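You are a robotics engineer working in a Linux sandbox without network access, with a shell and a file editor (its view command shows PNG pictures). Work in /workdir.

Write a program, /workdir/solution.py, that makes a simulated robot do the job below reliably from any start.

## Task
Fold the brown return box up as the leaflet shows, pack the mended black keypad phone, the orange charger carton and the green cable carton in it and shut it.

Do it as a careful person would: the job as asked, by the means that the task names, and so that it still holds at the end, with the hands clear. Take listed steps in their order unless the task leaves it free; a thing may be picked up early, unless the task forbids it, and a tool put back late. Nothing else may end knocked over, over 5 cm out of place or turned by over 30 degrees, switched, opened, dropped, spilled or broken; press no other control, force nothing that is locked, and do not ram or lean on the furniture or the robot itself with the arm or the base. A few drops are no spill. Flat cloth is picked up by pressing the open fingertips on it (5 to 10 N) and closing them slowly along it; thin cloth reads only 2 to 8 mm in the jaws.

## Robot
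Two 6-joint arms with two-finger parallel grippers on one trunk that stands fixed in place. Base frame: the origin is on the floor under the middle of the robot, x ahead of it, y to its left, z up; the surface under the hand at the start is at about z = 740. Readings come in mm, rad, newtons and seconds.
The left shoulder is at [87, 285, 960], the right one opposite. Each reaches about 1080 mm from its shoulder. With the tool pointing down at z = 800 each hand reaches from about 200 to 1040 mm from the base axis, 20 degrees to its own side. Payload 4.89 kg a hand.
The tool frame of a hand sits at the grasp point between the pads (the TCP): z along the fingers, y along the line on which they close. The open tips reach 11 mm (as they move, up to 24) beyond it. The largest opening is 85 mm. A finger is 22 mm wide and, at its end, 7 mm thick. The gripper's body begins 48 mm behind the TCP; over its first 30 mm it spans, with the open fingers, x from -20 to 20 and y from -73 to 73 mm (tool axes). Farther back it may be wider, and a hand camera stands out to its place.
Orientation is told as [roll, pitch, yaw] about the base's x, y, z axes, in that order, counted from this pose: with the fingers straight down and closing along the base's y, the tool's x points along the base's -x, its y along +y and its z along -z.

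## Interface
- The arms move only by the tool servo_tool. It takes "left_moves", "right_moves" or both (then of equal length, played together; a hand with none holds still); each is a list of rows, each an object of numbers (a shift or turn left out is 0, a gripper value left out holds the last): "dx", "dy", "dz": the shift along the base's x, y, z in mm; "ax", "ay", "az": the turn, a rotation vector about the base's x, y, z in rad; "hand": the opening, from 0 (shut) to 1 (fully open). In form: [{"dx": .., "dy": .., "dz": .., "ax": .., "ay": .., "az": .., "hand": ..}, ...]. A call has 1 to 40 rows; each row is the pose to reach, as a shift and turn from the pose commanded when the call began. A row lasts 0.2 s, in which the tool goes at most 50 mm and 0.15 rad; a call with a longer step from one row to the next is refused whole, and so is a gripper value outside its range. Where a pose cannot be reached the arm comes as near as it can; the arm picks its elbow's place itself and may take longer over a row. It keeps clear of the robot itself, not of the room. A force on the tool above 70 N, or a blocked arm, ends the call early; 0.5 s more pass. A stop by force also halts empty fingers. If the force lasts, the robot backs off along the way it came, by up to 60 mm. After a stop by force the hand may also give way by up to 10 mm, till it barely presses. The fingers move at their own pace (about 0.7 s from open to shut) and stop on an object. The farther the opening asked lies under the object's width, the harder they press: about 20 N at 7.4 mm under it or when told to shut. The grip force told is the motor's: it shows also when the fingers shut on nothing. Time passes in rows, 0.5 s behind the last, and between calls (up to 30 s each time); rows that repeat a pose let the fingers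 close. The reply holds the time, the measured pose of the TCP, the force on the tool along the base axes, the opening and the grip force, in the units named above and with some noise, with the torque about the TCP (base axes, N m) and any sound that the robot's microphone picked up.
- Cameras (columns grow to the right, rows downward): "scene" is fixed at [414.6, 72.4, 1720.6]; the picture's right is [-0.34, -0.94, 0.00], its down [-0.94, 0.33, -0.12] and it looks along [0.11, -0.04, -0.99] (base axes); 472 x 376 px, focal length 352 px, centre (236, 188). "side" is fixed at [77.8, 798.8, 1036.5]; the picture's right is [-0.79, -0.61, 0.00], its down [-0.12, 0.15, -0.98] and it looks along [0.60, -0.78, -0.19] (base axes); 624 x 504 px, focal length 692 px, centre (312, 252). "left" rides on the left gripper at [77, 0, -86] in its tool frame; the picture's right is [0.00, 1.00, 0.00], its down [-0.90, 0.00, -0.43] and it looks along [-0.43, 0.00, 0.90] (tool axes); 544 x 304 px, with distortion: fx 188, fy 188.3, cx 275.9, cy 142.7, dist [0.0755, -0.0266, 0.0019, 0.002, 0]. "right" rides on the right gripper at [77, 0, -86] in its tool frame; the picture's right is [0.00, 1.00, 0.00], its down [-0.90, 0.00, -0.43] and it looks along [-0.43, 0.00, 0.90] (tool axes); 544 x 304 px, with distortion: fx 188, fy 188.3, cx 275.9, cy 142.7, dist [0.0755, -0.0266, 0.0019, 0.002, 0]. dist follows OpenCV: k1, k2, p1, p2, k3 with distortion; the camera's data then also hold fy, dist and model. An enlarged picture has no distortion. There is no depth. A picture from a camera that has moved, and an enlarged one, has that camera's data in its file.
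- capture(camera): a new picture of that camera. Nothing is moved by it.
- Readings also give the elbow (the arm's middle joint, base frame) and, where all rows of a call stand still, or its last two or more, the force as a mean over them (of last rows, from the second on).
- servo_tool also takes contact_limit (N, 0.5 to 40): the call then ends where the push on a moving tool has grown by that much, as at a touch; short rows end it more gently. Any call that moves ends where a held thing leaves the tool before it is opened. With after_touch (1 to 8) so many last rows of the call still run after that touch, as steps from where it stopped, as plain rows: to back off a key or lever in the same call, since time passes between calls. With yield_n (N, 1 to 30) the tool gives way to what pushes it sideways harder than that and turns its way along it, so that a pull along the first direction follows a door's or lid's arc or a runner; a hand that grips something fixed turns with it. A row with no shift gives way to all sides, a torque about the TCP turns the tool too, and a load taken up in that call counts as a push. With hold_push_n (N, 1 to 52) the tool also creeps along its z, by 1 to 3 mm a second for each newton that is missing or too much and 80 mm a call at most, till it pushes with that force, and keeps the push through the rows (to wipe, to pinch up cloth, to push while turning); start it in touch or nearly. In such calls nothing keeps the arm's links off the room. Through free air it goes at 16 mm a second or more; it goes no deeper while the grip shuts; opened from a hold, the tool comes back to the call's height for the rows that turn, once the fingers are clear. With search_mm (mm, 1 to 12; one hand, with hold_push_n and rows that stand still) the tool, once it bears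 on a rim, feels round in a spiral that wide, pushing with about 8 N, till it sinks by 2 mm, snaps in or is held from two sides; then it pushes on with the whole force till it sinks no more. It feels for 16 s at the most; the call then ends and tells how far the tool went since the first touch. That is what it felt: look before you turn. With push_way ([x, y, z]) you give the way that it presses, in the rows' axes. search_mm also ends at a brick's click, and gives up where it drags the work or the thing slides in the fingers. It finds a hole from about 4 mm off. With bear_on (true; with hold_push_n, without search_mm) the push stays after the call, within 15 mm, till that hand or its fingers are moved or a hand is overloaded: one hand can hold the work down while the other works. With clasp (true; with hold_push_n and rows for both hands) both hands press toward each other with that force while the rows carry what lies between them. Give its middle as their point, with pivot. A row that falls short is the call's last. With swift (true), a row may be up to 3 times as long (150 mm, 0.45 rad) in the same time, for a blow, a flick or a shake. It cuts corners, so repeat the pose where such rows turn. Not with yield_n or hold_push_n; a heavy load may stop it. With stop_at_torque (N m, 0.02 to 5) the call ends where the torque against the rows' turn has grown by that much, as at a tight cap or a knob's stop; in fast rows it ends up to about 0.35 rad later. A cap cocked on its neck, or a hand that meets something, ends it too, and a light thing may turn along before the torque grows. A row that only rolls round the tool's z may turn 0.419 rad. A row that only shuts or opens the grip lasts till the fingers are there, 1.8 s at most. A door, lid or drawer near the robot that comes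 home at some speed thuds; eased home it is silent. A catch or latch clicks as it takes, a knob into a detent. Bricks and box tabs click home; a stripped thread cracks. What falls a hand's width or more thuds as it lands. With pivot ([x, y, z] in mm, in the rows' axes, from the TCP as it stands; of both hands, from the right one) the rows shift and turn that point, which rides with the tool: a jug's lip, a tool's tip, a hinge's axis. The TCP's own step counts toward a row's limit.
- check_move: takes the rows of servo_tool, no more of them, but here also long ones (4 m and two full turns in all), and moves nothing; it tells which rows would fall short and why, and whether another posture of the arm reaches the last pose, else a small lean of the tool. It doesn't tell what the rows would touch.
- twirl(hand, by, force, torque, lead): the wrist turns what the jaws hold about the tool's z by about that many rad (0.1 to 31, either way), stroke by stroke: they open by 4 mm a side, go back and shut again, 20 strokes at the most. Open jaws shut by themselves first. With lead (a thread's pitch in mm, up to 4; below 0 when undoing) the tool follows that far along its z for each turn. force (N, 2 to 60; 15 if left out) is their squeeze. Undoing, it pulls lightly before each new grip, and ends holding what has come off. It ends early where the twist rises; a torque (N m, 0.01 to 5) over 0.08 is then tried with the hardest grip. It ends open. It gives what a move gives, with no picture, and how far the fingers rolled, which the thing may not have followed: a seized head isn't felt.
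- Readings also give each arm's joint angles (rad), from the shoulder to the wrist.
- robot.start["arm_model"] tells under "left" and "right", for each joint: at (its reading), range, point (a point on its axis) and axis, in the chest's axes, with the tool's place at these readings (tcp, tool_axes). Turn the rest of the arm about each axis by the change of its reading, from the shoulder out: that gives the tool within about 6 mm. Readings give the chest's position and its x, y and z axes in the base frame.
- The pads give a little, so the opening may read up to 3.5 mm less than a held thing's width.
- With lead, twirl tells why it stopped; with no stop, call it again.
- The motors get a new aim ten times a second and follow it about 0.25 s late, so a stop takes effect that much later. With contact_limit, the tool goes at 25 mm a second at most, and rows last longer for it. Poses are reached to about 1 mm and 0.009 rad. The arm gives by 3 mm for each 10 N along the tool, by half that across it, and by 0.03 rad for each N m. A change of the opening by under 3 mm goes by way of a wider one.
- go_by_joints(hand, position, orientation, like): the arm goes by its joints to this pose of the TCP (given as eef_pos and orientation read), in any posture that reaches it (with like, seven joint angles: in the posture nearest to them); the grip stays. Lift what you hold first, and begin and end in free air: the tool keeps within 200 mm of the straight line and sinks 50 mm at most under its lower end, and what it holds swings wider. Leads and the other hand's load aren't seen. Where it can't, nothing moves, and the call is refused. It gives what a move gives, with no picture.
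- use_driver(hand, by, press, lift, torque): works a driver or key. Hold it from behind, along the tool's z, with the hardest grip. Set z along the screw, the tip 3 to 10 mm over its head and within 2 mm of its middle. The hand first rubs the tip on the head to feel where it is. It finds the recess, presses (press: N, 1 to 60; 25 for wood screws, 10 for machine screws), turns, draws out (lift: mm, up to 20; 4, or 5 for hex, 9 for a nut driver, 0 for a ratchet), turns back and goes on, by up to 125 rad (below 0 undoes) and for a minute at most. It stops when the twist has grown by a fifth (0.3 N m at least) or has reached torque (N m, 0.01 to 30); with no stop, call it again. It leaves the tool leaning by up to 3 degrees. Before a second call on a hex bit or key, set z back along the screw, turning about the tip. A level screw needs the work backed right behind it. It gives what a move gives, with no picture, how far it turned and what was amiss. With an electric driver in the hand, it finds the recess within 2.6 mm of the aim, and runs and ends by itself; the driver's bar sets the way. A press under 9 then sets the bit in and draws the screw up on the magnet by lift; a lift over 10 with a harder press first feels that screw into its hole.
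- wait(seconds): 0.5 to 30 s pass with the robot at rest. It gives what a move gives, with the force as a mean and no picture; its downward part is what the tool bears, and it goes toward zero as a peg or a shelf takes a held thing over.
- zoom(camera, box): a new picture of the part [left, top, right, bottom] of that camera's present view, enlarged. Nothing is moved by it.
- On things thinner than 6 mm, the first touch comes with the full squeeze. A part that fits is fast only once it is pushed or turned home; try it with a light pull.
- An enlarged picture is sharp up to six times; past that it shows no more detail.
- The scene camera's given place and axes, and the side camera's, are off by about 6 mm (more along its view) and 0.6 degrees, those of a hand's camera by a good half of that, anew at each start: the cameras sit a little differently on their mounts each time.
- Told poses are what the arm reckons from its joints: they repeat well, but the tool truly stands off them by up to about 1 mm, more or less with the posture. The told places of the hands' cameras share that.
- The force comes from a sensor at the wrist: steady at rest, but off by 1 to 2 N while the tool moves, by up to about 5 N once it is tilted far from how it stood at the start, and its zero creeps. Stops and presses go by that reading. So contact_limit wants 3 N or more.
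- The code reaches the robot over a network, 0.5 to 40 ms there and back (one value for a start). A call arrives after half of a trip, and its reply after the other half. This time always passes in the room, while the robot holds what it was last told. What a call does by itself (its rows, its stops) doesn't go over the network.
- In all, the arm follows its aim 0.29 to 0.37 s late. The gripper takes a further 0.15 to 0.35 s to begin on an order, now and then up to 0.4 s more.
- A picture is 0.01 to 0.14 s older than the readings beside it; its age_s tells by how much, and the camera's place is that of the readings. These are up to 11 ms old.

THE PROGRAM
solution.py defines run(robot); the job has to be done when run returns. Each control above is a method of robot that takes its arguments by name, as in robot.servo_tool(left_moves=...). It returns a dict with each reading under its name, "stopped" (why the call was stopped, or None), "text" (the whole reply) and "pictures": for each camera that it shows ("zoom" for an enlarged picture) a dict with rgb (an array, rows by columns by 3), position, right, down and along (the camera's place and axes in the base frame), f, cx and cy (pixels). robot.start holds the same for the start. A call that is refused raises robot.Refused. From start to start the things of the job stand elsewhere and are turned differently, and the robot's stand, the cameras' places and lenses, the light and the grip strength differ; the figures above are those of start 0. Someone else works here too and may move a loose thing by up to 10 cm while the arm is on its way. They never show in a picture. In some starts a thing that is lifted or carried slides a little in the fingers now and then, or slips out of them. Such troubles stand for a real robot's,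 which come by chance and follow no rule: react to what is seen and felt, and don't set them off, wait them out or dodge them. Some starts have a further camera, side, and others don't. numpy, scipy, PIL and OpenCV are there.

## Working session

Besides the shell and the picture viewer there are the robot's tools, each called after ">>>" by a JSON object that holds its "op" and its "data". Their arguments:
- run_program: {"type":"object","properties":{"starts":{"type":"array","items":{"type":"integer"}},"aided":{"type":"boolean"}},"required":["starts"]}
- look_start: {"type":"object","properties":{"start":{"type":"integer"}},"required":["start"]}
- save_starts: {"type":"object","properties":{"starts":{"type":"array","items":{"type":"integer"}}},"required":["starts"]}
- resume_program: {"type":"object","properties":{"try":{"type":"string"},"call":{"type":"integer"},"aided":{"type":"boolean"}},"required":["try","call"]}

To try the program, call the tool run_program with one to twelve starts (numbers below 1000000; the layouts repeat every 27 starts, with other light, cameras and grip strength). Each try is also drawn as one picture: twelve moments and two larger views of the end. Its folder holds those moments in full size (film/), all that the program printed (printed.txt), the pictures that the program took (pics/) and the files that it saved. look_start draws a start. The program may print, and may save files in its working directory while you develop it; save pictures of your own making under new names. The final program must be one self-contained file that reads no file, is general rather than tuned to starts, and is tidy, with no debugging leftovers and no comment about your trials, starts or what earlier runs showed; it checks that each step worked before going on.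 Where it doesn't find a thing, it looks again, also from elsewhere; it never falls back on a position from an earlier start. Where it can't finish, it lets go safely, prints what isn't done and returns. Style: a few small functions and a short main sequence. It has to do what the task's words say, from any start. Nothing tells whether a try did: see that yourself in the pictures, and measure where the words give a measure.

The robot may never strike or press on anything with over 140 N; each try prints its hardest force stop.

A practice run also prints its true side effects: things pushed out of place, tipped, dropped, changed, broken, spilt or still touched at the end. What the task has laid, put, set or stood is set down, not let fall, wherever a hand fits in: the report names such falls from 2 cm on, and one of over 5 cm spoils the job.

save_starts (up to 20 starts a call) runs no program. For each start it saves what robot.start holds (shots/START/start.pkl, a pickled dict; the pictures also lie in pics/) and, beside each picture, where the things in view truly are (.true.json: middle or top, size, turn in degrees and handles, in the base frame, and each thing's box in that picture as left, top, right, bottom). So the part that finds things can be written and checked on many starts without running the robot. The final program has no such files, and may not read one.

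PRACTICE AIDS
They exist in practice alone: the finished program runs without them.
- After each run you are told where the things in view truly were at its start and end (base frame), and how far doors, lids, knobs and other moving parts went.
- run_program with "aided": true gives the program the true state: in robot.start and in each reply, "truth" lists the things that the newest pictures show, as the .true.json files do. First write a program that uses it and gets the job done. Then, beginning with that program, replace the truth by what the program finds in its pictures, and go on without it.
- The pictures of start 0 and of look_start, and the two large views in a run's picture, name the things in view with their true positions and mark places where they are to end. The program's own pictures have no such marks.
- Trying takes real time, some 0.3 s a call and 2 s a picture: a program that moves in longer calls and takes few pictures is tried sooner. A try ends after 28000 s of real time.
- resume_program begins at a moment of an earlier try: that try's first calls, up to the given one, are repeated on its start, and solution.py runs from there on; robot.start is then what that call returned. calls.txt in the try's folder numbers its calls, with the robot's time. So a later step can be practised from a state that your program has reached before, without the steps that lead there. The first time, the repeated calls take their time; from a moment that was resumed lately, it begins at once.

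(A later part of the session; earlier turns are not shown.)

View /workdir/pics/m.png

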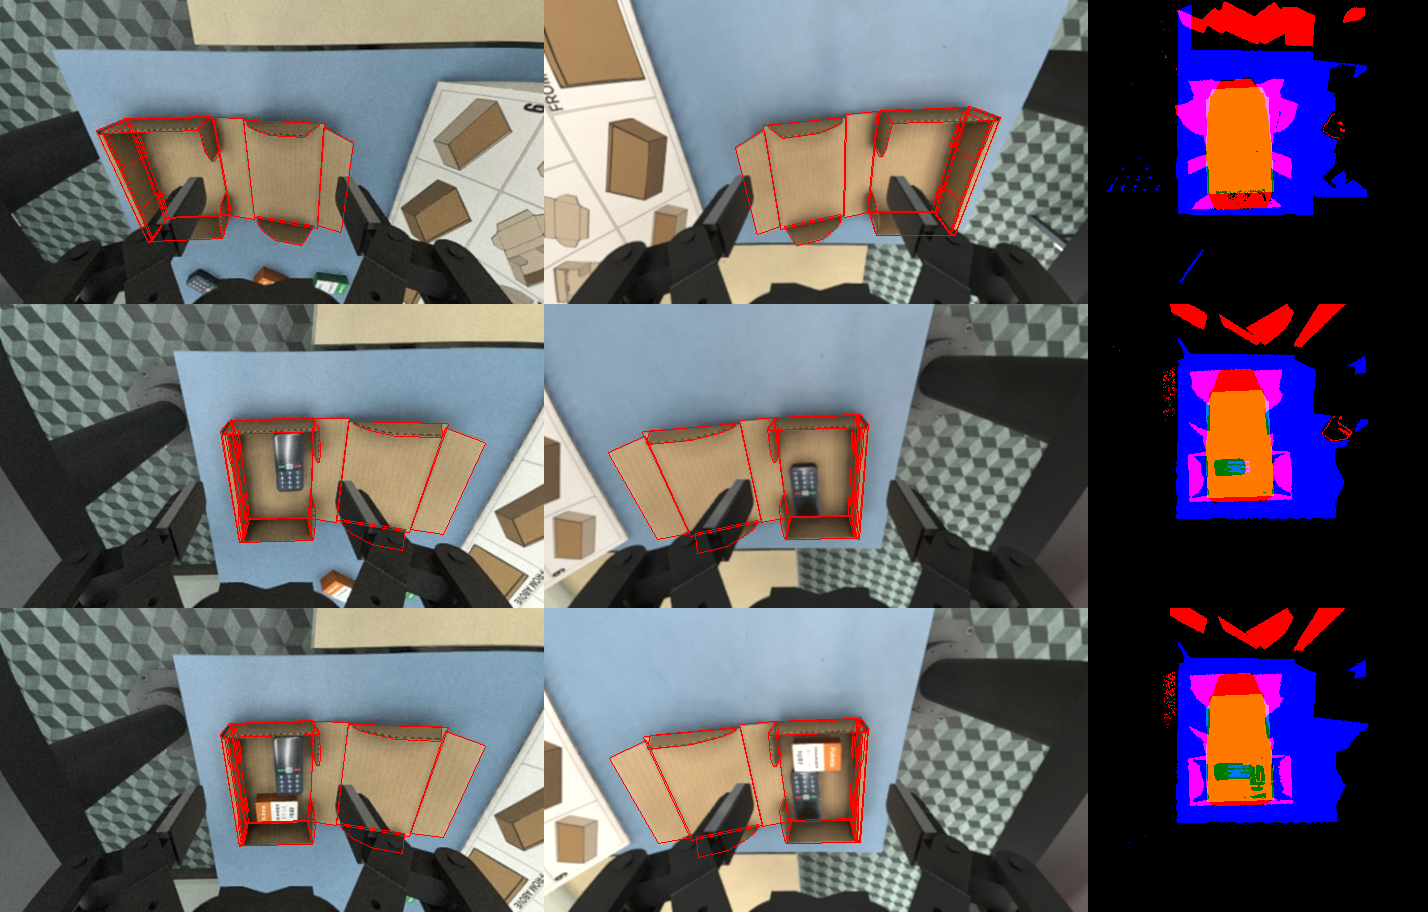

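```bash
cd /workdir && ls && wc -l src/* && cat src/1core.py src/2model.py
```

```text
__pycache__
dev
dry.py
dry2.py
geo.py
last.sh
mk.sh
mkdev.sh
mont.py
pics
rect.py
rep.py
runs
shots
solution.py
src
start0
  153 src/1core.py
   66 src/2model.py
  201 src/3see.py
   95 src/4scene.py
  130 src/5goods.py
  229 src/6fold.py
   53 src/7main.py
   90 src/dbg.py
 1017 total
"""Folds the return box as its leaflet shows, packs the phone and the two cartons in it and shuts it.

Everything is found with the hands' cameras. One hand holds the card down while the shut fingers of the
other fold it, and each step is looked at before the next. Lengths are in mm, angles in degrees.
"""
from collections import namedtuple

import cv2
import numpy as np
from scipy.optimize import least_squares
from scipy.spatial.transform import Rotation

SIDE = {"left": 1, "right": -1}
OTHER = {"left": "right", "right": "left"}
DOWN = np.diag([-1.0, 1.0, -1.0])  # the tool's axes at orientation [0, 0, 0]
OPEN = 85.0
TABLE = 740.0


class Missed(Exception):
    """A step went wrong, and may be tried again."""


class Failed(Exception):
    """The job can't be finished."""


def require(condition, otherwise):
    if not condition:
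        raise Missed(otherwise)


# ---------------------------------------------------------------- frames and arms

def vec(*xs):
    return np.array(xs, float)


def polar(radius, angle):
    return radius * vec(np.cos(np.radians(angle)), np.sin(np.radians(angle)))


def turn(x=0.0, y=0.0, z=0.0):
    """Rotation matrix of a rotation vector."""
    return Rotation.from_rotvec([x, y, z], degrees=True).as_matrix()


def wrapped(angle, period=360):
    return (angle + period / 2) % period - period / 2


def tip_reach(gap):
    """How far the fingertips stand beyond the TCP at this opening."""
    return float(np.interp(gap, [0, 20, 40, 60, 85], [24, 24, 22.3, 18.8, 11]))


class Frame:
    """A level frame, on the table unless a height is given."""

    def __init__(self, x, y, yaw=0.0, z=TABLE):
        self.origin, self.yaw, self.axes = vec(x, y, z), yaw, turn(z=yaw)

    def world(self, p):
        return np.asarray(p, float) @ self.axes.T + self.origin

    def local(self, p):
        return (np.asarray(p, float) - self.origin) @ self.axes

    def near(self, other, mm, degrees, period=360):
        return np.linalg.norm((self.origin - other.origin)[:2]) < mm and abs(wrapped(self.yaw - other.yaw, period)) < degrees

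    def pose(self, point, yaw=0.0, lean=(0, 0), gap=0.0, touch=(0, 0)):
        """The pose of a hand whose fingertips are at `point`: their middle, or the spot `touch` (x, y) beside it.
        The hand's body leans by so many degrees toward x and y."""
        tilt = turn(-lean[1], lean[0])
        tcp = vec(*point) - tilt @ vec(*touch, -tip_reach(gap))
        return self.world(tcp), self.axes @ tilt @ turn(z=yaw) @ DOWN, gap


class Arms:
    """Both arms, moved through lists of poses (position, axes, opening)."""

    def __init__(self, robot):
        self.robot, self.state, self.clicks = robot, robot.start, 0
        self.aim = {hand: self.pose(hand) for hand in SIDE}

    def pose(self, hand):
        axes = Rotation.from_euler("xyz", self.state[hand + "_orientation"]).as_matrix() @ DOWN
        return vec(*self.state[hand + "_eef_pos"]), axes, self.state[hand + "_opening"]

    def force(self, hand):
        return vec(*self.state[hand + "_contact_force"])

    def wait(self, seconds):
        self.state = self.robot.wait(seconds=seconds)

    def steps(self, hand, poses, speed):
        """The way through the poses, cut into rows of 0.2 s at `speed` mm/s."""
        rows, (p, axes, _) = [], self.aim[hand]
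        for q, new_axes, gap in poses:
            spin = Rotation.from_matrix(new_axes @ axes.T).as_rotvec()
            n = max(1, int(np.ceil(max(np.linalg.norm(q - p) / (0.2 * speed), np.linalg.norm(spin) / 0.14) - 0.01)))
            rows += [(p + (q - p) * t, Rotation.from_rotvec(spin * t).as_matrix() @ axes, gap) for t in np.arange(1, n + 1) / n]
            p, axes = q, new_axes
        return rows

    def row(self, hand, pose):
        p, axes, _ = self.aim[hand]
        numbers = [*(pose[0] - p), *Rotation.from_matrix(pose[1] @ axes.T).as_rotvec(), np.clip(pose[2] / OPEN, 0, 1)]
        return dict(zip(("dx", "dy", "dz", "ax", "ay", "az", "hand"), map(float, numbers)))

    def move(self, speed=230.0, touch=None, **ways):
        """Moves the hands named through their poses. With `touch` (N) it ends at a touch and tells if there was one."""
        for hand, poses in ways.items():
            p, axes, gap = self.aim[hand]
            if np.trace(poses[0][1] @ axes.T) < -0.85:  # a half turn has to go by the middle of the wrist's range
                self.go(hand, (p, DOWN, gap))
        rows = {hand: self.steps(hand, poses, speed) for hand, poses in ways.items()}
        count = max(map(len, rows.values()))
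        for first in range(0, count, 40):
            call = {"contact_limit": touch} if touch else {}
            for hand, way in rows.items():
                part = [way[i * len(way) // count] for i in range(count)][first:first + 40]
                call[hand + "_moves"] = [self.row(hand, pose) for pose in part]
                self.aim[hand] = part[-1]
            self.state = self.robot.servo_tool(**call)
            self.clicks += self.state["text"].partition("heard:")[2].count("click")
            stopped, short = self.state["stopped"], "hand out of reach" in self.state["text"]
            if stopped or short:
                for hand in SIDE if stopped else ways:
                    self.aim[hand] = (*self.pose(hand)[:2], self.aim[hand][2])
                if stopped and "as much as was asked" in stopped:
                    return True
                raise Missed(stopped or "a pose is out of reach")
        return False

    def go(self, hand, *poses, **options):
        return self.move(**{hand: poses}, **options)

    def both(self, way, **options):
        """Moves both hands; `way` gives the poses for the left (1) and the right (-1) one."""
        return self.move(**{hand: way(s) for hand, s in SIDE.items()}, **options)

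    def shifted(self, hand, by, gap=None):
        p, axes, old_gap = self.aim[hand]
        return p + by, axes, old_gap if gap is None else gap

    def rise(self, height=110):
        """Takes the hands that are lower straight up to this height over the table."""
        lack = {hand: TABLE + height - self.aim[hand][0][2] for hand in SIDE}
        ways = {hand: [self.shifted(hand, vec(0, 0, mm))] for hand, mm in lack.items() if mm > 5}
        if ways:
            self.move(150, **ways)


# ---------------------------------------------------------------- the box and the goods
# The box's frame lies under the middle of its floor; x runs toward the lid, y to the left.

FLOOR_X, FLOOR_Y, WALL, CARD = 61.5, 96.5, 47.0, 3.0
EAR_X, FRONT = 58.2, 98.9  # FRONT: from the front wall's crease to the inner wall's edge
LID, LIP, WING_Y = 113.0, 38.5, 92.0  # LIP: the width of the lid's flap and wings
FLAP_X = FLOOR_X + WALL + LID
MIDDLE = vec(48, 0, 0)  # of the flat blank


def strip(x0, x1, y0, y1=None):
    """The outline of a panel that lies evenly about the x axis."""
    return [(x0, y0), (x1, y1 or y0), (x1, -(y1 or y0)), (x0, -y0)]


PANELS = {  # name: the panel it hangs on, a point of the crease, the crease's axis, the outline
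    "floor": (None, (0, 0), (0, 0), strip(-FLOOR_X, FLOOR_X, FLOOR_Y)),
    "front wall": ("floor", (-FLOOR_X, 0), (0, 1), strip(-FLOOR_X, -108.6, 98.7)),
    "wall top": ("front wall", (-108.6, 0), (0, 1), strip(-108.6, -115.6, 94)),
    "inner wall": ("wall top", (-115.6, 0), (0, 1), strip(-115.6, -160.4, 91)),
    "back wall": ("floor", (FLOOR_X, 0), (0, -1), strip(FLOOR_X, 108.5, FLOOR_Y)),
    "lid": ("back wall", (108.5, 0), (0, -1), strip(108.5, FLAP_X, 92.8)),
    "flap": ("lid", (FLAP_X, 0), (0, -1), strip(FLAP_X, 259.7, 87, 74.5)),
}
LEFT_PANELS = {
    "side": ("floor", (0, FLOOR_Y), (1, 0), [(-58.5, 96.5), (58.5, 96.5), (58.5, 143.7), (-58.5, 143.7)]),
    "back ear": ("{} side", (EAR_X, 0), (0, -1), [(58, 100), (112.7, 100), (112.7, 131), (93, 141.8), (58, 141.8)]),
    "front ear": ("{} side", (-EAR_X, 0), (0, 1), [(-58, 100), (-117.7, 100), (-117.7, 131), (-97.5, 141.8), (-58, 141.8)]),
    "wing": ("lid", (0, WING_Y), (1, 0), [(215, 92), (199, 130.7), (157, 130.7), (131, 116), (120, 105), (115, 92)]),
    "tab": ("inner wall", (0, 0), (0, 0), [(-160, 37), (-163.5, 37), (-163.5, 70), (-160, 70)]),
}
PANELS.update({f"{hand} {name}": (parent.format(hand), vec(1, s) * crease, vec(s, 1) * axis, vec(1, s) * outline)
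               for hand, s in SIDE.items() for name, (parent, crease, axis, outline) in LEFT_PANELS.items()})

# twist: the hand's yaw against the long side; grip: where the fingertips take it (ahead of its middle, and how high);
# spot: its place and yaw in the box, where the fingers have room beside it
Good = namedtuple("Good", "name colour length width height twist grip spot")
GOODS = [Good("phone", "black", 104, 45, 16, 0, (-8, 3), (25, 30, 90)),
         Good("charger carton", "orange", 68, 44, 24, 0, (-13, 11), (1, -50, 0)),
         Good("cable carton", "green", 70, 38, 18, -90, (0, 6), (-23, 25, 90))]


def prism(outline, height):
    return np.array([(x, y, z) for z in (0, height) for x, y in outline], float)


def body(good):
    return prism(strip(-good.length / 2, good.length / 2, good.width / 2), good.height)


def panels(box, folds):
    """The corners of each panel, with the creases at these angles."""
    placed, solids = {None: (box.axes, box.origin)}, []
    for name, (parent, crease, axis, outline) in PANELS.items():
        (axes, shift), hinge = placed[parent], vec(*crease, CARD / 2)
        bend = turn(*vec(*axis) * folds.get(name, 0))
        placed[name] = axes, shift = axes @ bend, axes @ (hinge - bend @ hinge) + shift
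        solids.append(prism(outline, CARD) @ axes.T + shift)
    return solids


def blank_at(middle, yaw):
    """The frame of the blank that has its middle here."""
    return Frame(*(middle - turn(z=yaw) @ MIDDLE)[:2], yaw)
```

```bash
cd /workdir && cat src/3see.py
```

```text
# ---------------------------------------------------------------- seeing

CELL = 3.0  # of the map of the table
MAP = np.stack(np.meshgrid(np.arange(120, 1020, CELL), np.arange(-480, 540, CELL), TABLE, indexing="ij"), -1)[:, :, 0]


def grown(mask, by):
    """The mask grown by so many cells, or shrunk if that is negative."""
    disc = cv2.getStructuringElement(cv2.MORPH_ELLIPSE, (2 * abs(by) + 1,) * 2)
    return (cv2.dilate if by > 0 else cv2.erode)(mask.astype(np.uint8), disc) > 0


def solid(mask):
    """The mask without its thin lines and specks."""
    return grown(grown(mask, -2), 2)


def largest(mask):
    _, labels, stats, _ = cv2.connectedComponentsWithStats(mask.astype(np.uint8))
    return labels == 1 + np.argmax(stats[1:, cv2.CC_STAT_AREA]) if len(stats) > 1 else mask


def cells_between(low, high):
    return ((MAP[..., :2] >= low) & (MAP[..., :2] <= high)).all(2)


def footprint(solids):
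    """The cells of the map under these convex bodies."""
    mask = np.zeros(MAP.shape[:2], np.uint8)
    for corners in solids:
        cv2.fillConvexPoly(mask, cv2.convexHull(np.round((corners - MAP[0, 0])[:, 1::-1] / CELL).astype(np.int32)), 1)
    return mask > 0


class Camera:
    """What is learnt about a hand's camera: the table's colour in it, and how far it sits off its told place."""

    def __init__(self):
        self.tint, self.error = None, np.zeros(6)

    def colours(self, rgb):
        """Warmth, greenness and brightness of each pixel against those of the table, on log scales."""
        r, g, b = np.log(cv2.GaussianBlur(rgb.astype(np.float32), (0, 0), 0.7) + 4).transpose(2, 0, 1)
        colours = np.dstack([r - b, 2 * g - r - b, (r + g + b) / 3])
        lit = colours[(colours[..., 2] > 4.1) & (abs(colours[..., 1] - 0.07) < 0.2)]
        if self.tint is None:  # the table is the bluest of the large areas
            levels = np.arange(-0.8, 0.3, 0.02)
            warmth = next((w for w in levels if np.sum(abs(lit[:, 0] - w) < 0.05) > 0.025 * r.size), -0.35) + 0.04
        else:
            warmth = self.tint[0]
        table = lit[abs(lit[:, 0] - warmth) < 0.12]
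        if self.tint is None or len(table) > 0.03 * r.size:
            self.tint = np.median(table, 0)
        return (colours - self.tint).transpose(2, 0, 1)


class View:
    """A picture from a hand's camera, sorted into colours."""

    def __init__(self, picture, camera, gap):
        self.camera, self.position = camera, vec(*picture["position"])
        self.axes = np.array([picture[way] for way in ("right", "down", "along")])
        self.lens = np.array([[picture["f"], 0, picture["cx"]], [0, picture.get("fy", picture["f"]), picture["cy"]], [0, 0, 1]])
        self.distortion = vec(*picture.get("dist", [0] * 5))
        warm, green, light = camera.colours(picture["rgb"])
        down, right = abs((np.indices(warm.shape).T.clip((self.lens[1, 2], 0)) - self.lens[1::-1, 2]).T / picture["f"])
        fingers = (down > 0.03 + gap / 800 + 0.4 * np.maximum(right - 0.15 - gap / 230, 0)) & ((right > gap / 280) | (down > 0.7))
        plain = abs(green) < 0.25
        table = (abs(warm) < 0.18) & plain & (light > -0.6)
        card = (warm > 0.6) & (warm < 1.0) & plain & (light > -1.1)
        ground = solid(card) | solid(table & (warm < 0.15 + 0.16 * light))
        thing = solid(~(ground | fingers))
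        self.masks = {"table": table, "card": card, "ground": ground, "thing": thing,
                      "orange": thing & (warm > 1.05) & (light > -1.1), "green": thing & (green > 0.45) & (light > -1.1),
                      "black": thing & (light < -0.6) & (warm < 0.55)}

    def project(self, points):
        """Where points of the room appear in a picture of focal length 1 without distortion."""
        error = self.camera.error
        inside = ((points - self.position) @ self.axes.T + error[:3]) @ turn(*error[3:]).T
        return inside[..., :2] / np.maximum(inside[..., 2:], 10)

    def sample(self, points, *names):
        """Whether the picture shows these colours at these points of the room."""
        rays = self.project(points).reshape(-1, 2).clip(-1.6, 1.6)
        pixels = cv2.projectPoints(np.c_[rays, np.ones(len(rays))], np.zeros(3), np.zeros(3), self.lens, self.distortion)[0]
        x, y = np.round(pixels[:, 0]).astype(int).T
        height, width = self.masks["table"].shape
        within = (x >= 0) & (x < width) & (y >= 0) & (y < height) & (abs(rays) < 1.6).all(1)
        return [(within & self.masks[name][y % height, x % width]).reshape(points.shape[:-1]) for name in names]

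    def border(self, inner, outer):
        """Points of the picture where two colours meet."""
        y, x = np.nonzero(grown(self.masks[inner], 2) & grown(self.masks[outer], 2))
        pixels = np.c_[x, y][::3].astype(float)
        return cv2.undistortPoints(pixels[:, None], self.lens, self.distortion)[:, 0] if len(x) else np.zeros((0, 2))

    def outside(self, solids, points):
        """How many pixels the points lie outside the outline of the convex bodies."""
        nearest = np.full(len(points), np.inf)
        for corners in solids:
            flat = self.project(corners)
            hull = flat[cv2.convexHull(flat.astype(np.float32), returnPoints=False)[:, 0]]
            normals = (np.roll(hull, -1, 0) - hull)[:, ::-1] * (1, -1)
            normals /= np.linalg.norm(normals, axis=1, keepdims=True) + 1e-12
            nearest = np.minimum(nearest, (points @ normals.T - (hull * normals).sum(1)).max(1))
        return nearest * self.lens[0, 0]


class Borders:
    """The borders between two colours in some views, to which the outline of a shape is fitted."""

    def __init__(self, views, inner, outer, around, within):
        self.points = [(view, view.border(inner, outer)) for view in views]
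        self.points = [(view, points[abs(view.outside(around, points)) < within]) for view, points in self.points]

    def gaps(self, solids):
        return np.concatenate([view.outside(solids, points) for view, points in self.points])

    def misfit(self, solids, scale=2.0):
        gaps = self.gaps(solids) / scale
        return gaps / np.sqrt(1 + gaps ** 2)

    def share(self, solids):
        """The share of the border near the bodies that lies on their outline."""
        gaps = abs(self.gaps(solids))
        return np.sum(gaps < 2.5) / (np.sum(gaps < 10) + 20)

    def fit(self, shape, guess, doubt):
        """Changes the numbers in `guess` till the bodies that `shape` makes of them match the borders."""
        numbers = guess = vec(*guess)
        for scale in (6, 1.5):
            numbers = least_squares(lambda n: np.r_[self.misfit(shape(n), scale), (n - guess) / doubt], numbers,
                                    x_scale=doubt, ftol=1e-4, max_nfev=25).x
        return numbers


def chart(views, *names, height=0.0):
    """Maps that tell where the views show these colours, so high over the table."""
    return np.any([view.sample(MAP + vec(0, 0, height), *names) for view in views], axis=0)


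def search(score, ring_score, shape, yaws):
    """The frame in which the footprint of `shape` covers most of one score, and a ring round it most of the other."""
    centre, found = (150, 170), []
    for yaw in yaws:
        mask = footprint(shape(Frame(*MAP[centre][:2], yaw)))
        ring = grown(mask, 5) & ~mask
        reach = abs(np.argwhere(ring) - centre).max()
        part = np.s_[centre[0] - reach:centre[0] + reach + 1, centre[1] - reach:centre[1] + reach + 1]
        match = sum(cv2.filter2D(values.astype(np.float32), -1, pattern[part].astype(np.float32), borderType=cv2.BORDER_CONSTANT)
                    for values, pattern in ((score, mask), (ring_score, ring)))
        found.append((match.max(), Frame(*MAP.reshape(-1, 3)[match.argmax(), :2], yaw)))
    return max(found, key=lambda pair: pair[0])[1]


def search_box(views, folds, yaws):
    card, table = 1.0 * chart(views, "card", "table")
    return search(card - table, table - card, lambda frame: panels(frame, folds), yaws)


def fit_box(views, box, folds, creases=()):
    """Fits the box, and the angles of the creases named, to the views. Returns them, or None if it doesn't fit."""
    folds, borders = dict(folds), Borders(views, "card", "table", panels(box, folds), 60)
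    for names in (creases, ()) if creases else [()]:
        box = Frame(*borders.fit(lambda n: panels(Frame(*n), folds), [*box.origin[:2], box.yaw], vec(50, 50, 20)))
        for name in names:
            cost = lambda angle: np.sum(borders.misfit(panels(box, {**folds, name: angle})) ** 2) + abs(angle - folds.get(name, 0)) / 8
            folds[name] = min(range(-45, 106, 3), key=cost)
    log_fit(box, folds, creases, borders.share(panels(box, folds)))
    return (box, folds) if borders.share(panels(box, folds)) > 0.6 else None


def calibrate(views, cameras, box):
    """Fits the cameras' errors to views of the flat blank from different sides."""
    def shape(numbers):
        for camera, error in zip(cameras, numbers[3:].reshape(-1, 6)):
            camera.error = error
        return panels(Frame(*numbers[:3]), {})
    doubt = np.r_[50, 50, 20, np.tile([1.5, 1.5, 1.5, 0.15, 0.15, 0.15], len(cameras))]
    borders = Borders(views, "card", "table", panels(box, {}), 24)
    solids = shape(borders.fit(shape, np.r_[box.origin[:2], box.yaw, np.zeros(6 * len(cameras))], doubt))
    log_fit(box, {}, (), borders.share(solids))
    return borders.share(solids) > 0.75


def find_good(views, good, area, box):
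    """The frame of a good, if the views show it in that area of the map."""
    foreign = [other.colour for other in GOODS if other.colour not in (good.colour, "black")]
    ground = chart(views, "ground")[0] | chart(views, "ground", height=good.height)[0]
    thing, own, *others = 1.0 * (chart(views, "thing", good.colour, *foreign, height=good.height) & area & ~ground)
    shape = lambda frame: [frame.world(body(good))]
    rough = search(thing + 2 * own - ground - 4 * sum(others), ground - thing, shape, range(-90, 90, 10))
    z = TABLE + CARD * all(abs(box.local(rough.origin)[:2]) < (FLOOR_X, FLOOR_Y))
    borders = Borders(views, "thing", "ground", shape(rough), 12)
    found = Frame(*borders.fit(lambda n: shape(Frame(*n, z)), [*rough.origin[:2], rough.yaw], vec(10, 10, 10)), z)
    top = footprint(shape(found))
    log_good(good, rough, found, own[top].mean(), thing[top].mean(), borders.share(shape(found)))
    return found if own[top].mean() > 0.06 and thing[top].mean() > 0.4 and borders.share(shape(found)) > 0.35 else None
```

```bash
cd /workdir && cat src/4scene.py src/5goods.py
```

```text
# ---------------------------------------------------------------- what is known of the room
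# A station is where the left hand takes a picture: x, y, z, yaw and lean. The right hand mirrors it.

WIDE = [(0, 240, 380, -90, -8), (0, 110, 380, -90, 0)]
CLOSE = [(0, 100, 170, -90, 0), (-20, 125, 200, 0, 0), (-30, 150, 200, 60, 0)]


class Scene:
    """Looks at the table, and keeps what was last seen of it, of the box and its creases, and of the goods."""

    def __init__(self, robot):
        self.arms, self.cameras = Arms(robot), {hand: Camera() for hand in SIDE}
        self.box, self.folds, self.goods, self.views = None, {}, {}, []
        self.corners, self.leaflet = None, None

    def pictures(self, *hands):
        self.arms.wait(0.5)
        shots = {hand: self.arms.robot.capture(camera=hand)["pictures"][hand] for hand in hands}
        return [View(shot, self.cameras[hand], self.arms.pose(hand)[2]) for hand, shot in shots.items()]

    def visit(self, spot, stations):
        """The views from these stations over a spot of the table."""
        views, frame = [], Frame(*spot[:2])
        self.arms.rise()
        for x, y, z, yaw, lean in stations:
            self.arms.both(lambda s: [frame.pose((x, y * s, z), yaw * s, (0, lean * s), OPEN)])
            views += self.pictures(*SIDE)
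        return views

    def survey(self):
        """Finds the flat blank, learns the cameras' errors from it and maps the table."""
        for x in (530, 450, 580):
            wide = self.visit((x, 30), WIDE)
            self.box = search_box(wide, {}, range(-180, 180, 4))
            close = self.visit(self.box.world(MIDDLE), CLOSE)
            found = calibrate(close, self.cameras.values(), self.box) and fit_box(close, self.box, {})
            if found:
                self.box = found[0]
                self.map_table(wide)
                return self.find_goods(GOODS, wide)
        raise Failed("the flat box isn't to be seen")

    def map_table(self, views):
        table, blank = solid(chart(views, "table")[0]), footprint(panels(self.box, {}))
        top = largest(grown(table, -1) | blank) & table
        x, y = MAP[top.sum(1) > 20, 0, 0], MAP[0, top.sum(0) > 20, 1]
        self.corners = vec(x[0], y[0]), vec(x[-1], y[-1])
        hidden = cells_between(*self.corners) & ~table & ~grown(blank, 3)
        self.leaflet = footprint([MAP[hidden & grown(largest(grown(hidden, -9)), 13)]])

    def area(self):
        """Where goods may lie; they can reach over onto the table to the right."""
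        return cells_between(self.corners[0] - (-6, 70), self.corners[1] - 6) & ~grown(self.leaflet, 2)

    def find_goods(self, goods, views=None):
        for x in (self.corners[0][0] + 250, 450, 580):
            views = views or self.visit((max(x, 450), 30), WIDE)
            found = {good: find_good(views, good, self.area(), self.box) for good in goods}
            self.goods.update(found)
            goods, views = [good for good in goods if not found[good]], None
            if not goods:
                return
        raise Failed(f"the {goods[0].name} isn't to be seen")

    def look(self, creases=(), x=MIDDLE[0]):
        """Finds the box anew and measures the creases named; `creases` tells the angles that are expected."""
        folds = {**self.folds, **dict(creases)}
        for station in CLOSE + WIDE:
            self.views = self.visit(self.box.world((x, 0, 0)), [station])
            rough = search_box(self.views, folds, self.box.yaw + np.arange(-45, 46, 3))
            found = fit_box(self.views, rough, folds, creases)
            if found:
                self.box, self.folds = found
                return
        raise Failed("the box isn't to be seen")

    def off_leaflet(self, box):
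        """The frame, brought toward the robot till the blank and the fingers at its sides clear the leaflet."""
        near = grown(self.leaflet, 4)
        while (footprint(carried(box)) & near).any():
            box = Frame(box.origin[0] - CELL, box.origin[1], box.yaw)
        return box

    def work_place(self, before=195, behind=0):
        """Where the box is folded: within easy reach, with so much table before its middle and room behind its flap."""
        front, y = self.corners[0][0], self.corners[1][1] - 185
        x = np.clip(430, front + before, front + 230)
        return Frame(self.off_leaflet(Frame(x + behind, y)).origin[0] - behind, y)


def carried(box):
    """The flat blank with the fingers that carry it."""
    return panels(box, {}) + [box.world(prism(strip(20, 56, 172), 0))]


# ---------------------------------------------------------------- moving the goods, with the right hand

def span(good):
    return good.length if good.twist else good.width


def gripping(good, place, up, gap):
    """The pose of the hand that holds the good so far above this place."""
    ahead, low = good.grip
    hand = Frame(*place.origin[:2], place.yaw + good.twist, place.origin[2])
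    return *hand.pose((ahead, 0, low + up), gap=span(good))[:2], min(gap, OPEN)


def hover(scene, good):
    """Goes over the good, and follows it till a picture shows it right under the hand. Returns its place."""
    for _ in range(5):
        place = scene.goods[good]
        place = Frame(*place.origin[:2], wrapped(place.yaw + good.twist, 180) - good.twist)
        scene.arms.move(left=[scene.work_place().pose((0, 260, 200), -90, gap=OPEN)], right=[gripping(good, place, 85, OPEN)])
        nearby = cells_between(place.origin[:2] - 170, place.origin[:2] + 170)
        found = scene.goods[good] = find_good(scene.pictures("right"), good, scene.area() & nearby, scene.box)
        if not found:
            scene.find_goods([good])
        elif found.near(place, 20, 20, 180):
            return Frame(*found.origin[:2], place.yaw + wrapped(found.yaw - place.yaw, 180), found.origin[2])
    raise Missed(f"the {good.name} isn't where it was seen")


def set_down(arms, good, place, height):
    """Carries the good at this height to the place, and lowers it. Tells whether it came all the way down."""
    at = lambda up: gripping(good, place, up, span(good) - 9)
    arms.go("right", arms.shifted("right", vec(0, 0, at(height)[0][2] - arms.aim["right"][0][2])), speed=120)
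    arms.go("right", at(height), at(height), speed=200)
    arms.go("right", at(-2), touch=4)
    log(arms, place, 'set down', 'right')
    return arms.pose("right")[0][2] < at(8)[0][2]


def move_good(scene, good, goal, height):
    arms, place = scene.arms, hover(scene, good)
    wide = span(good) + 16
    arms.go("right", gripping(good, place, 32, wide))
    require(not arms.go("right", gripping(good, place, 0, wide), touch=6), f"the fingers have no room at the {good.name}")
    arms.go("right", gripping(good, place, 0, span(good) - 9))
    log(arms, place, 'gripped', 'right')
    held = abs(arms.pose("right")[2] - span(good)) < 5
    arrived = held and set_down(arms, good, goal, height)
    if held and not arrived:
        set_down(arms, good, place, height)
    arms.go("right", arms.shifted("right", 0, span(good) + 6 if arrived else min(wide, OPEN)))
    require(arrived, f"the {good.name} found no room" if held else f"the {good.name} wasn't gripped")
    scene.goods[good] = goal


def park(scene, good, zone):
    """Sets the good on the nearest free spot outside the zone."""
    others = footprint([place.world(body(other)) for other, place in scene.goods.items() if other != good])
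    taken = ~cells_between(scene.corners[0] + (25, -10), scene.corners[1]) | grown(scene.leaflet, 8) | grown(others, 4)
    distance = np.linalg.norm(MAP - scene.goods[good].origin, axis=2) / 1000
    goal = search(1 - distance - 100 * (taken | grown(zone, 3)), -20.0 * taken,
                  lambda frame: [frame.world(body(good))], vec(-45, 0, 45) - good.twist)
    move_good(scene, good, goal, 36)
    scene.arms.rise()


def pack(scene, good):
    x, y, yaw = good.spot
    move_good(scene, good, Frame(*scene.box.world((x, y, 0))[:2], scene.box.yaw + yaw, TABLE + CARD), 54)


def in_box(scene, good):
    """Whether the last look showed the good's colour on the box's floor."""
    inside = footprint([scene.box.world(prism(strip(-FLOOR_X + 10, FLOOR_X - 6, FLOOR_Y - 3), 0))])
    seen = np.sum(chart(scene.views, good.colour, height=good.height + CARD)[0] & inside) * CELL ** 2
    log_seen(good, seen / (good.length * good.width))
    return seen > 0.1 * good.length * good.width


# ---------------------------------------------------------------- laying the blank out

def way_to(scene, goal):
    """Frames from the blank's place to the goal in small steps, turning about its middle."""
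    start, end, yaw = scene.box.world(MIDDLE), goal.world(MIDDLE), wrapped(scene.box.yaw)
    count = int(max(np.linalg.norm(end - start) / 25, abs(yaw) / 6)) + 2
    return [scene.off_leaflet(blank_at(start + t * (end - start), yaw * (1 - t))) for t in np.linspace(0, 1, count)]


def carry_blank(arms, box, way, flip):
    """Takes the flat blank between both hands by the edges of its sides, and moves it along the way."""
    def at(frame, s, clear, z):
        return frame.pose((38, flip * s * (FLOOR_Y + WALL + clear), z), 90 - 90 * flip, touch=(0, -7 * flip * s))

    def aside(frame, s):
        return vec(at(frame, s, 0, 0)[0][0], frame.world(MIDDLE)[1] + 140 * s, TABLE + 160), DOWN, 0
    arms.both(lambda s: [aside(box, s)])
    arms.both(lambda s: [at(box, s, 10, 80)])
    arms.both(lambda s: [at(box, s, 10, 6)])
    arms.both(lambda s: [at(box, s, 10, -0.5), at(box, s, -3, -0.5)], speed=25)
    log(arms, box, 'squeezed', 'left', 'right')
    require(flip * (arms.force("left") - arms.force("right")) @ box.axes[:, 1] > 3, "the blank isn't between the hands")
    arms.both(lambda s: [at(frame, s, -3, 3) for frame in [box, box, *way, way[-1], way[-1]]] + [at(way[-1], s, -3, 0.5)], speed=150)
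    log(arms, way[-1], 'carried', 'left', 'right')
    arms.both(lambda s: [at(way[-1], s, clear, z) for clear, z in ((8, 1), (8, 1), (12, 30), (12, 100))])
    arms.both(lambda s: [aside(way[-1], s)])


def lay_out(scene):
    """Brings the blank to the work place with its front wall toward the robot, after moving goods out of its way."""
    goal = scene.work_place()
    for _ in range(10):
        way = way_to(scene, goal)
        zone = footprint([solid for frame in [scene.box, *way] for solid in carried(frame)])
        zone = grown(zone, 4) | footprint([goal.world(prism(strip(-190, 295, 178), 0))])
        blocking = [good for good in GOODS if (footprint([scene.goods[good].world(body(good))]) & zone).any()]
        try:
            if blocking:
                park(scene, blocking[0], zone)
                continue
            if scene.box.near(goal, 12, 4):
                return
            if -110 < way[0].yaw < 85:
                carry_blank(scene.arms, scene.box, way, 1)
            else:  # too far for the wrists: the hands take it the other way round for a first part
                carry_blank(scene.arms, scene.box, [frame for frame in way if not -98 < frame.yaw < 73], -1)
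        except Missed as why:
            recover(scene, why)
        scene.look()
    raise Failed("the blank isn't laid out")
```

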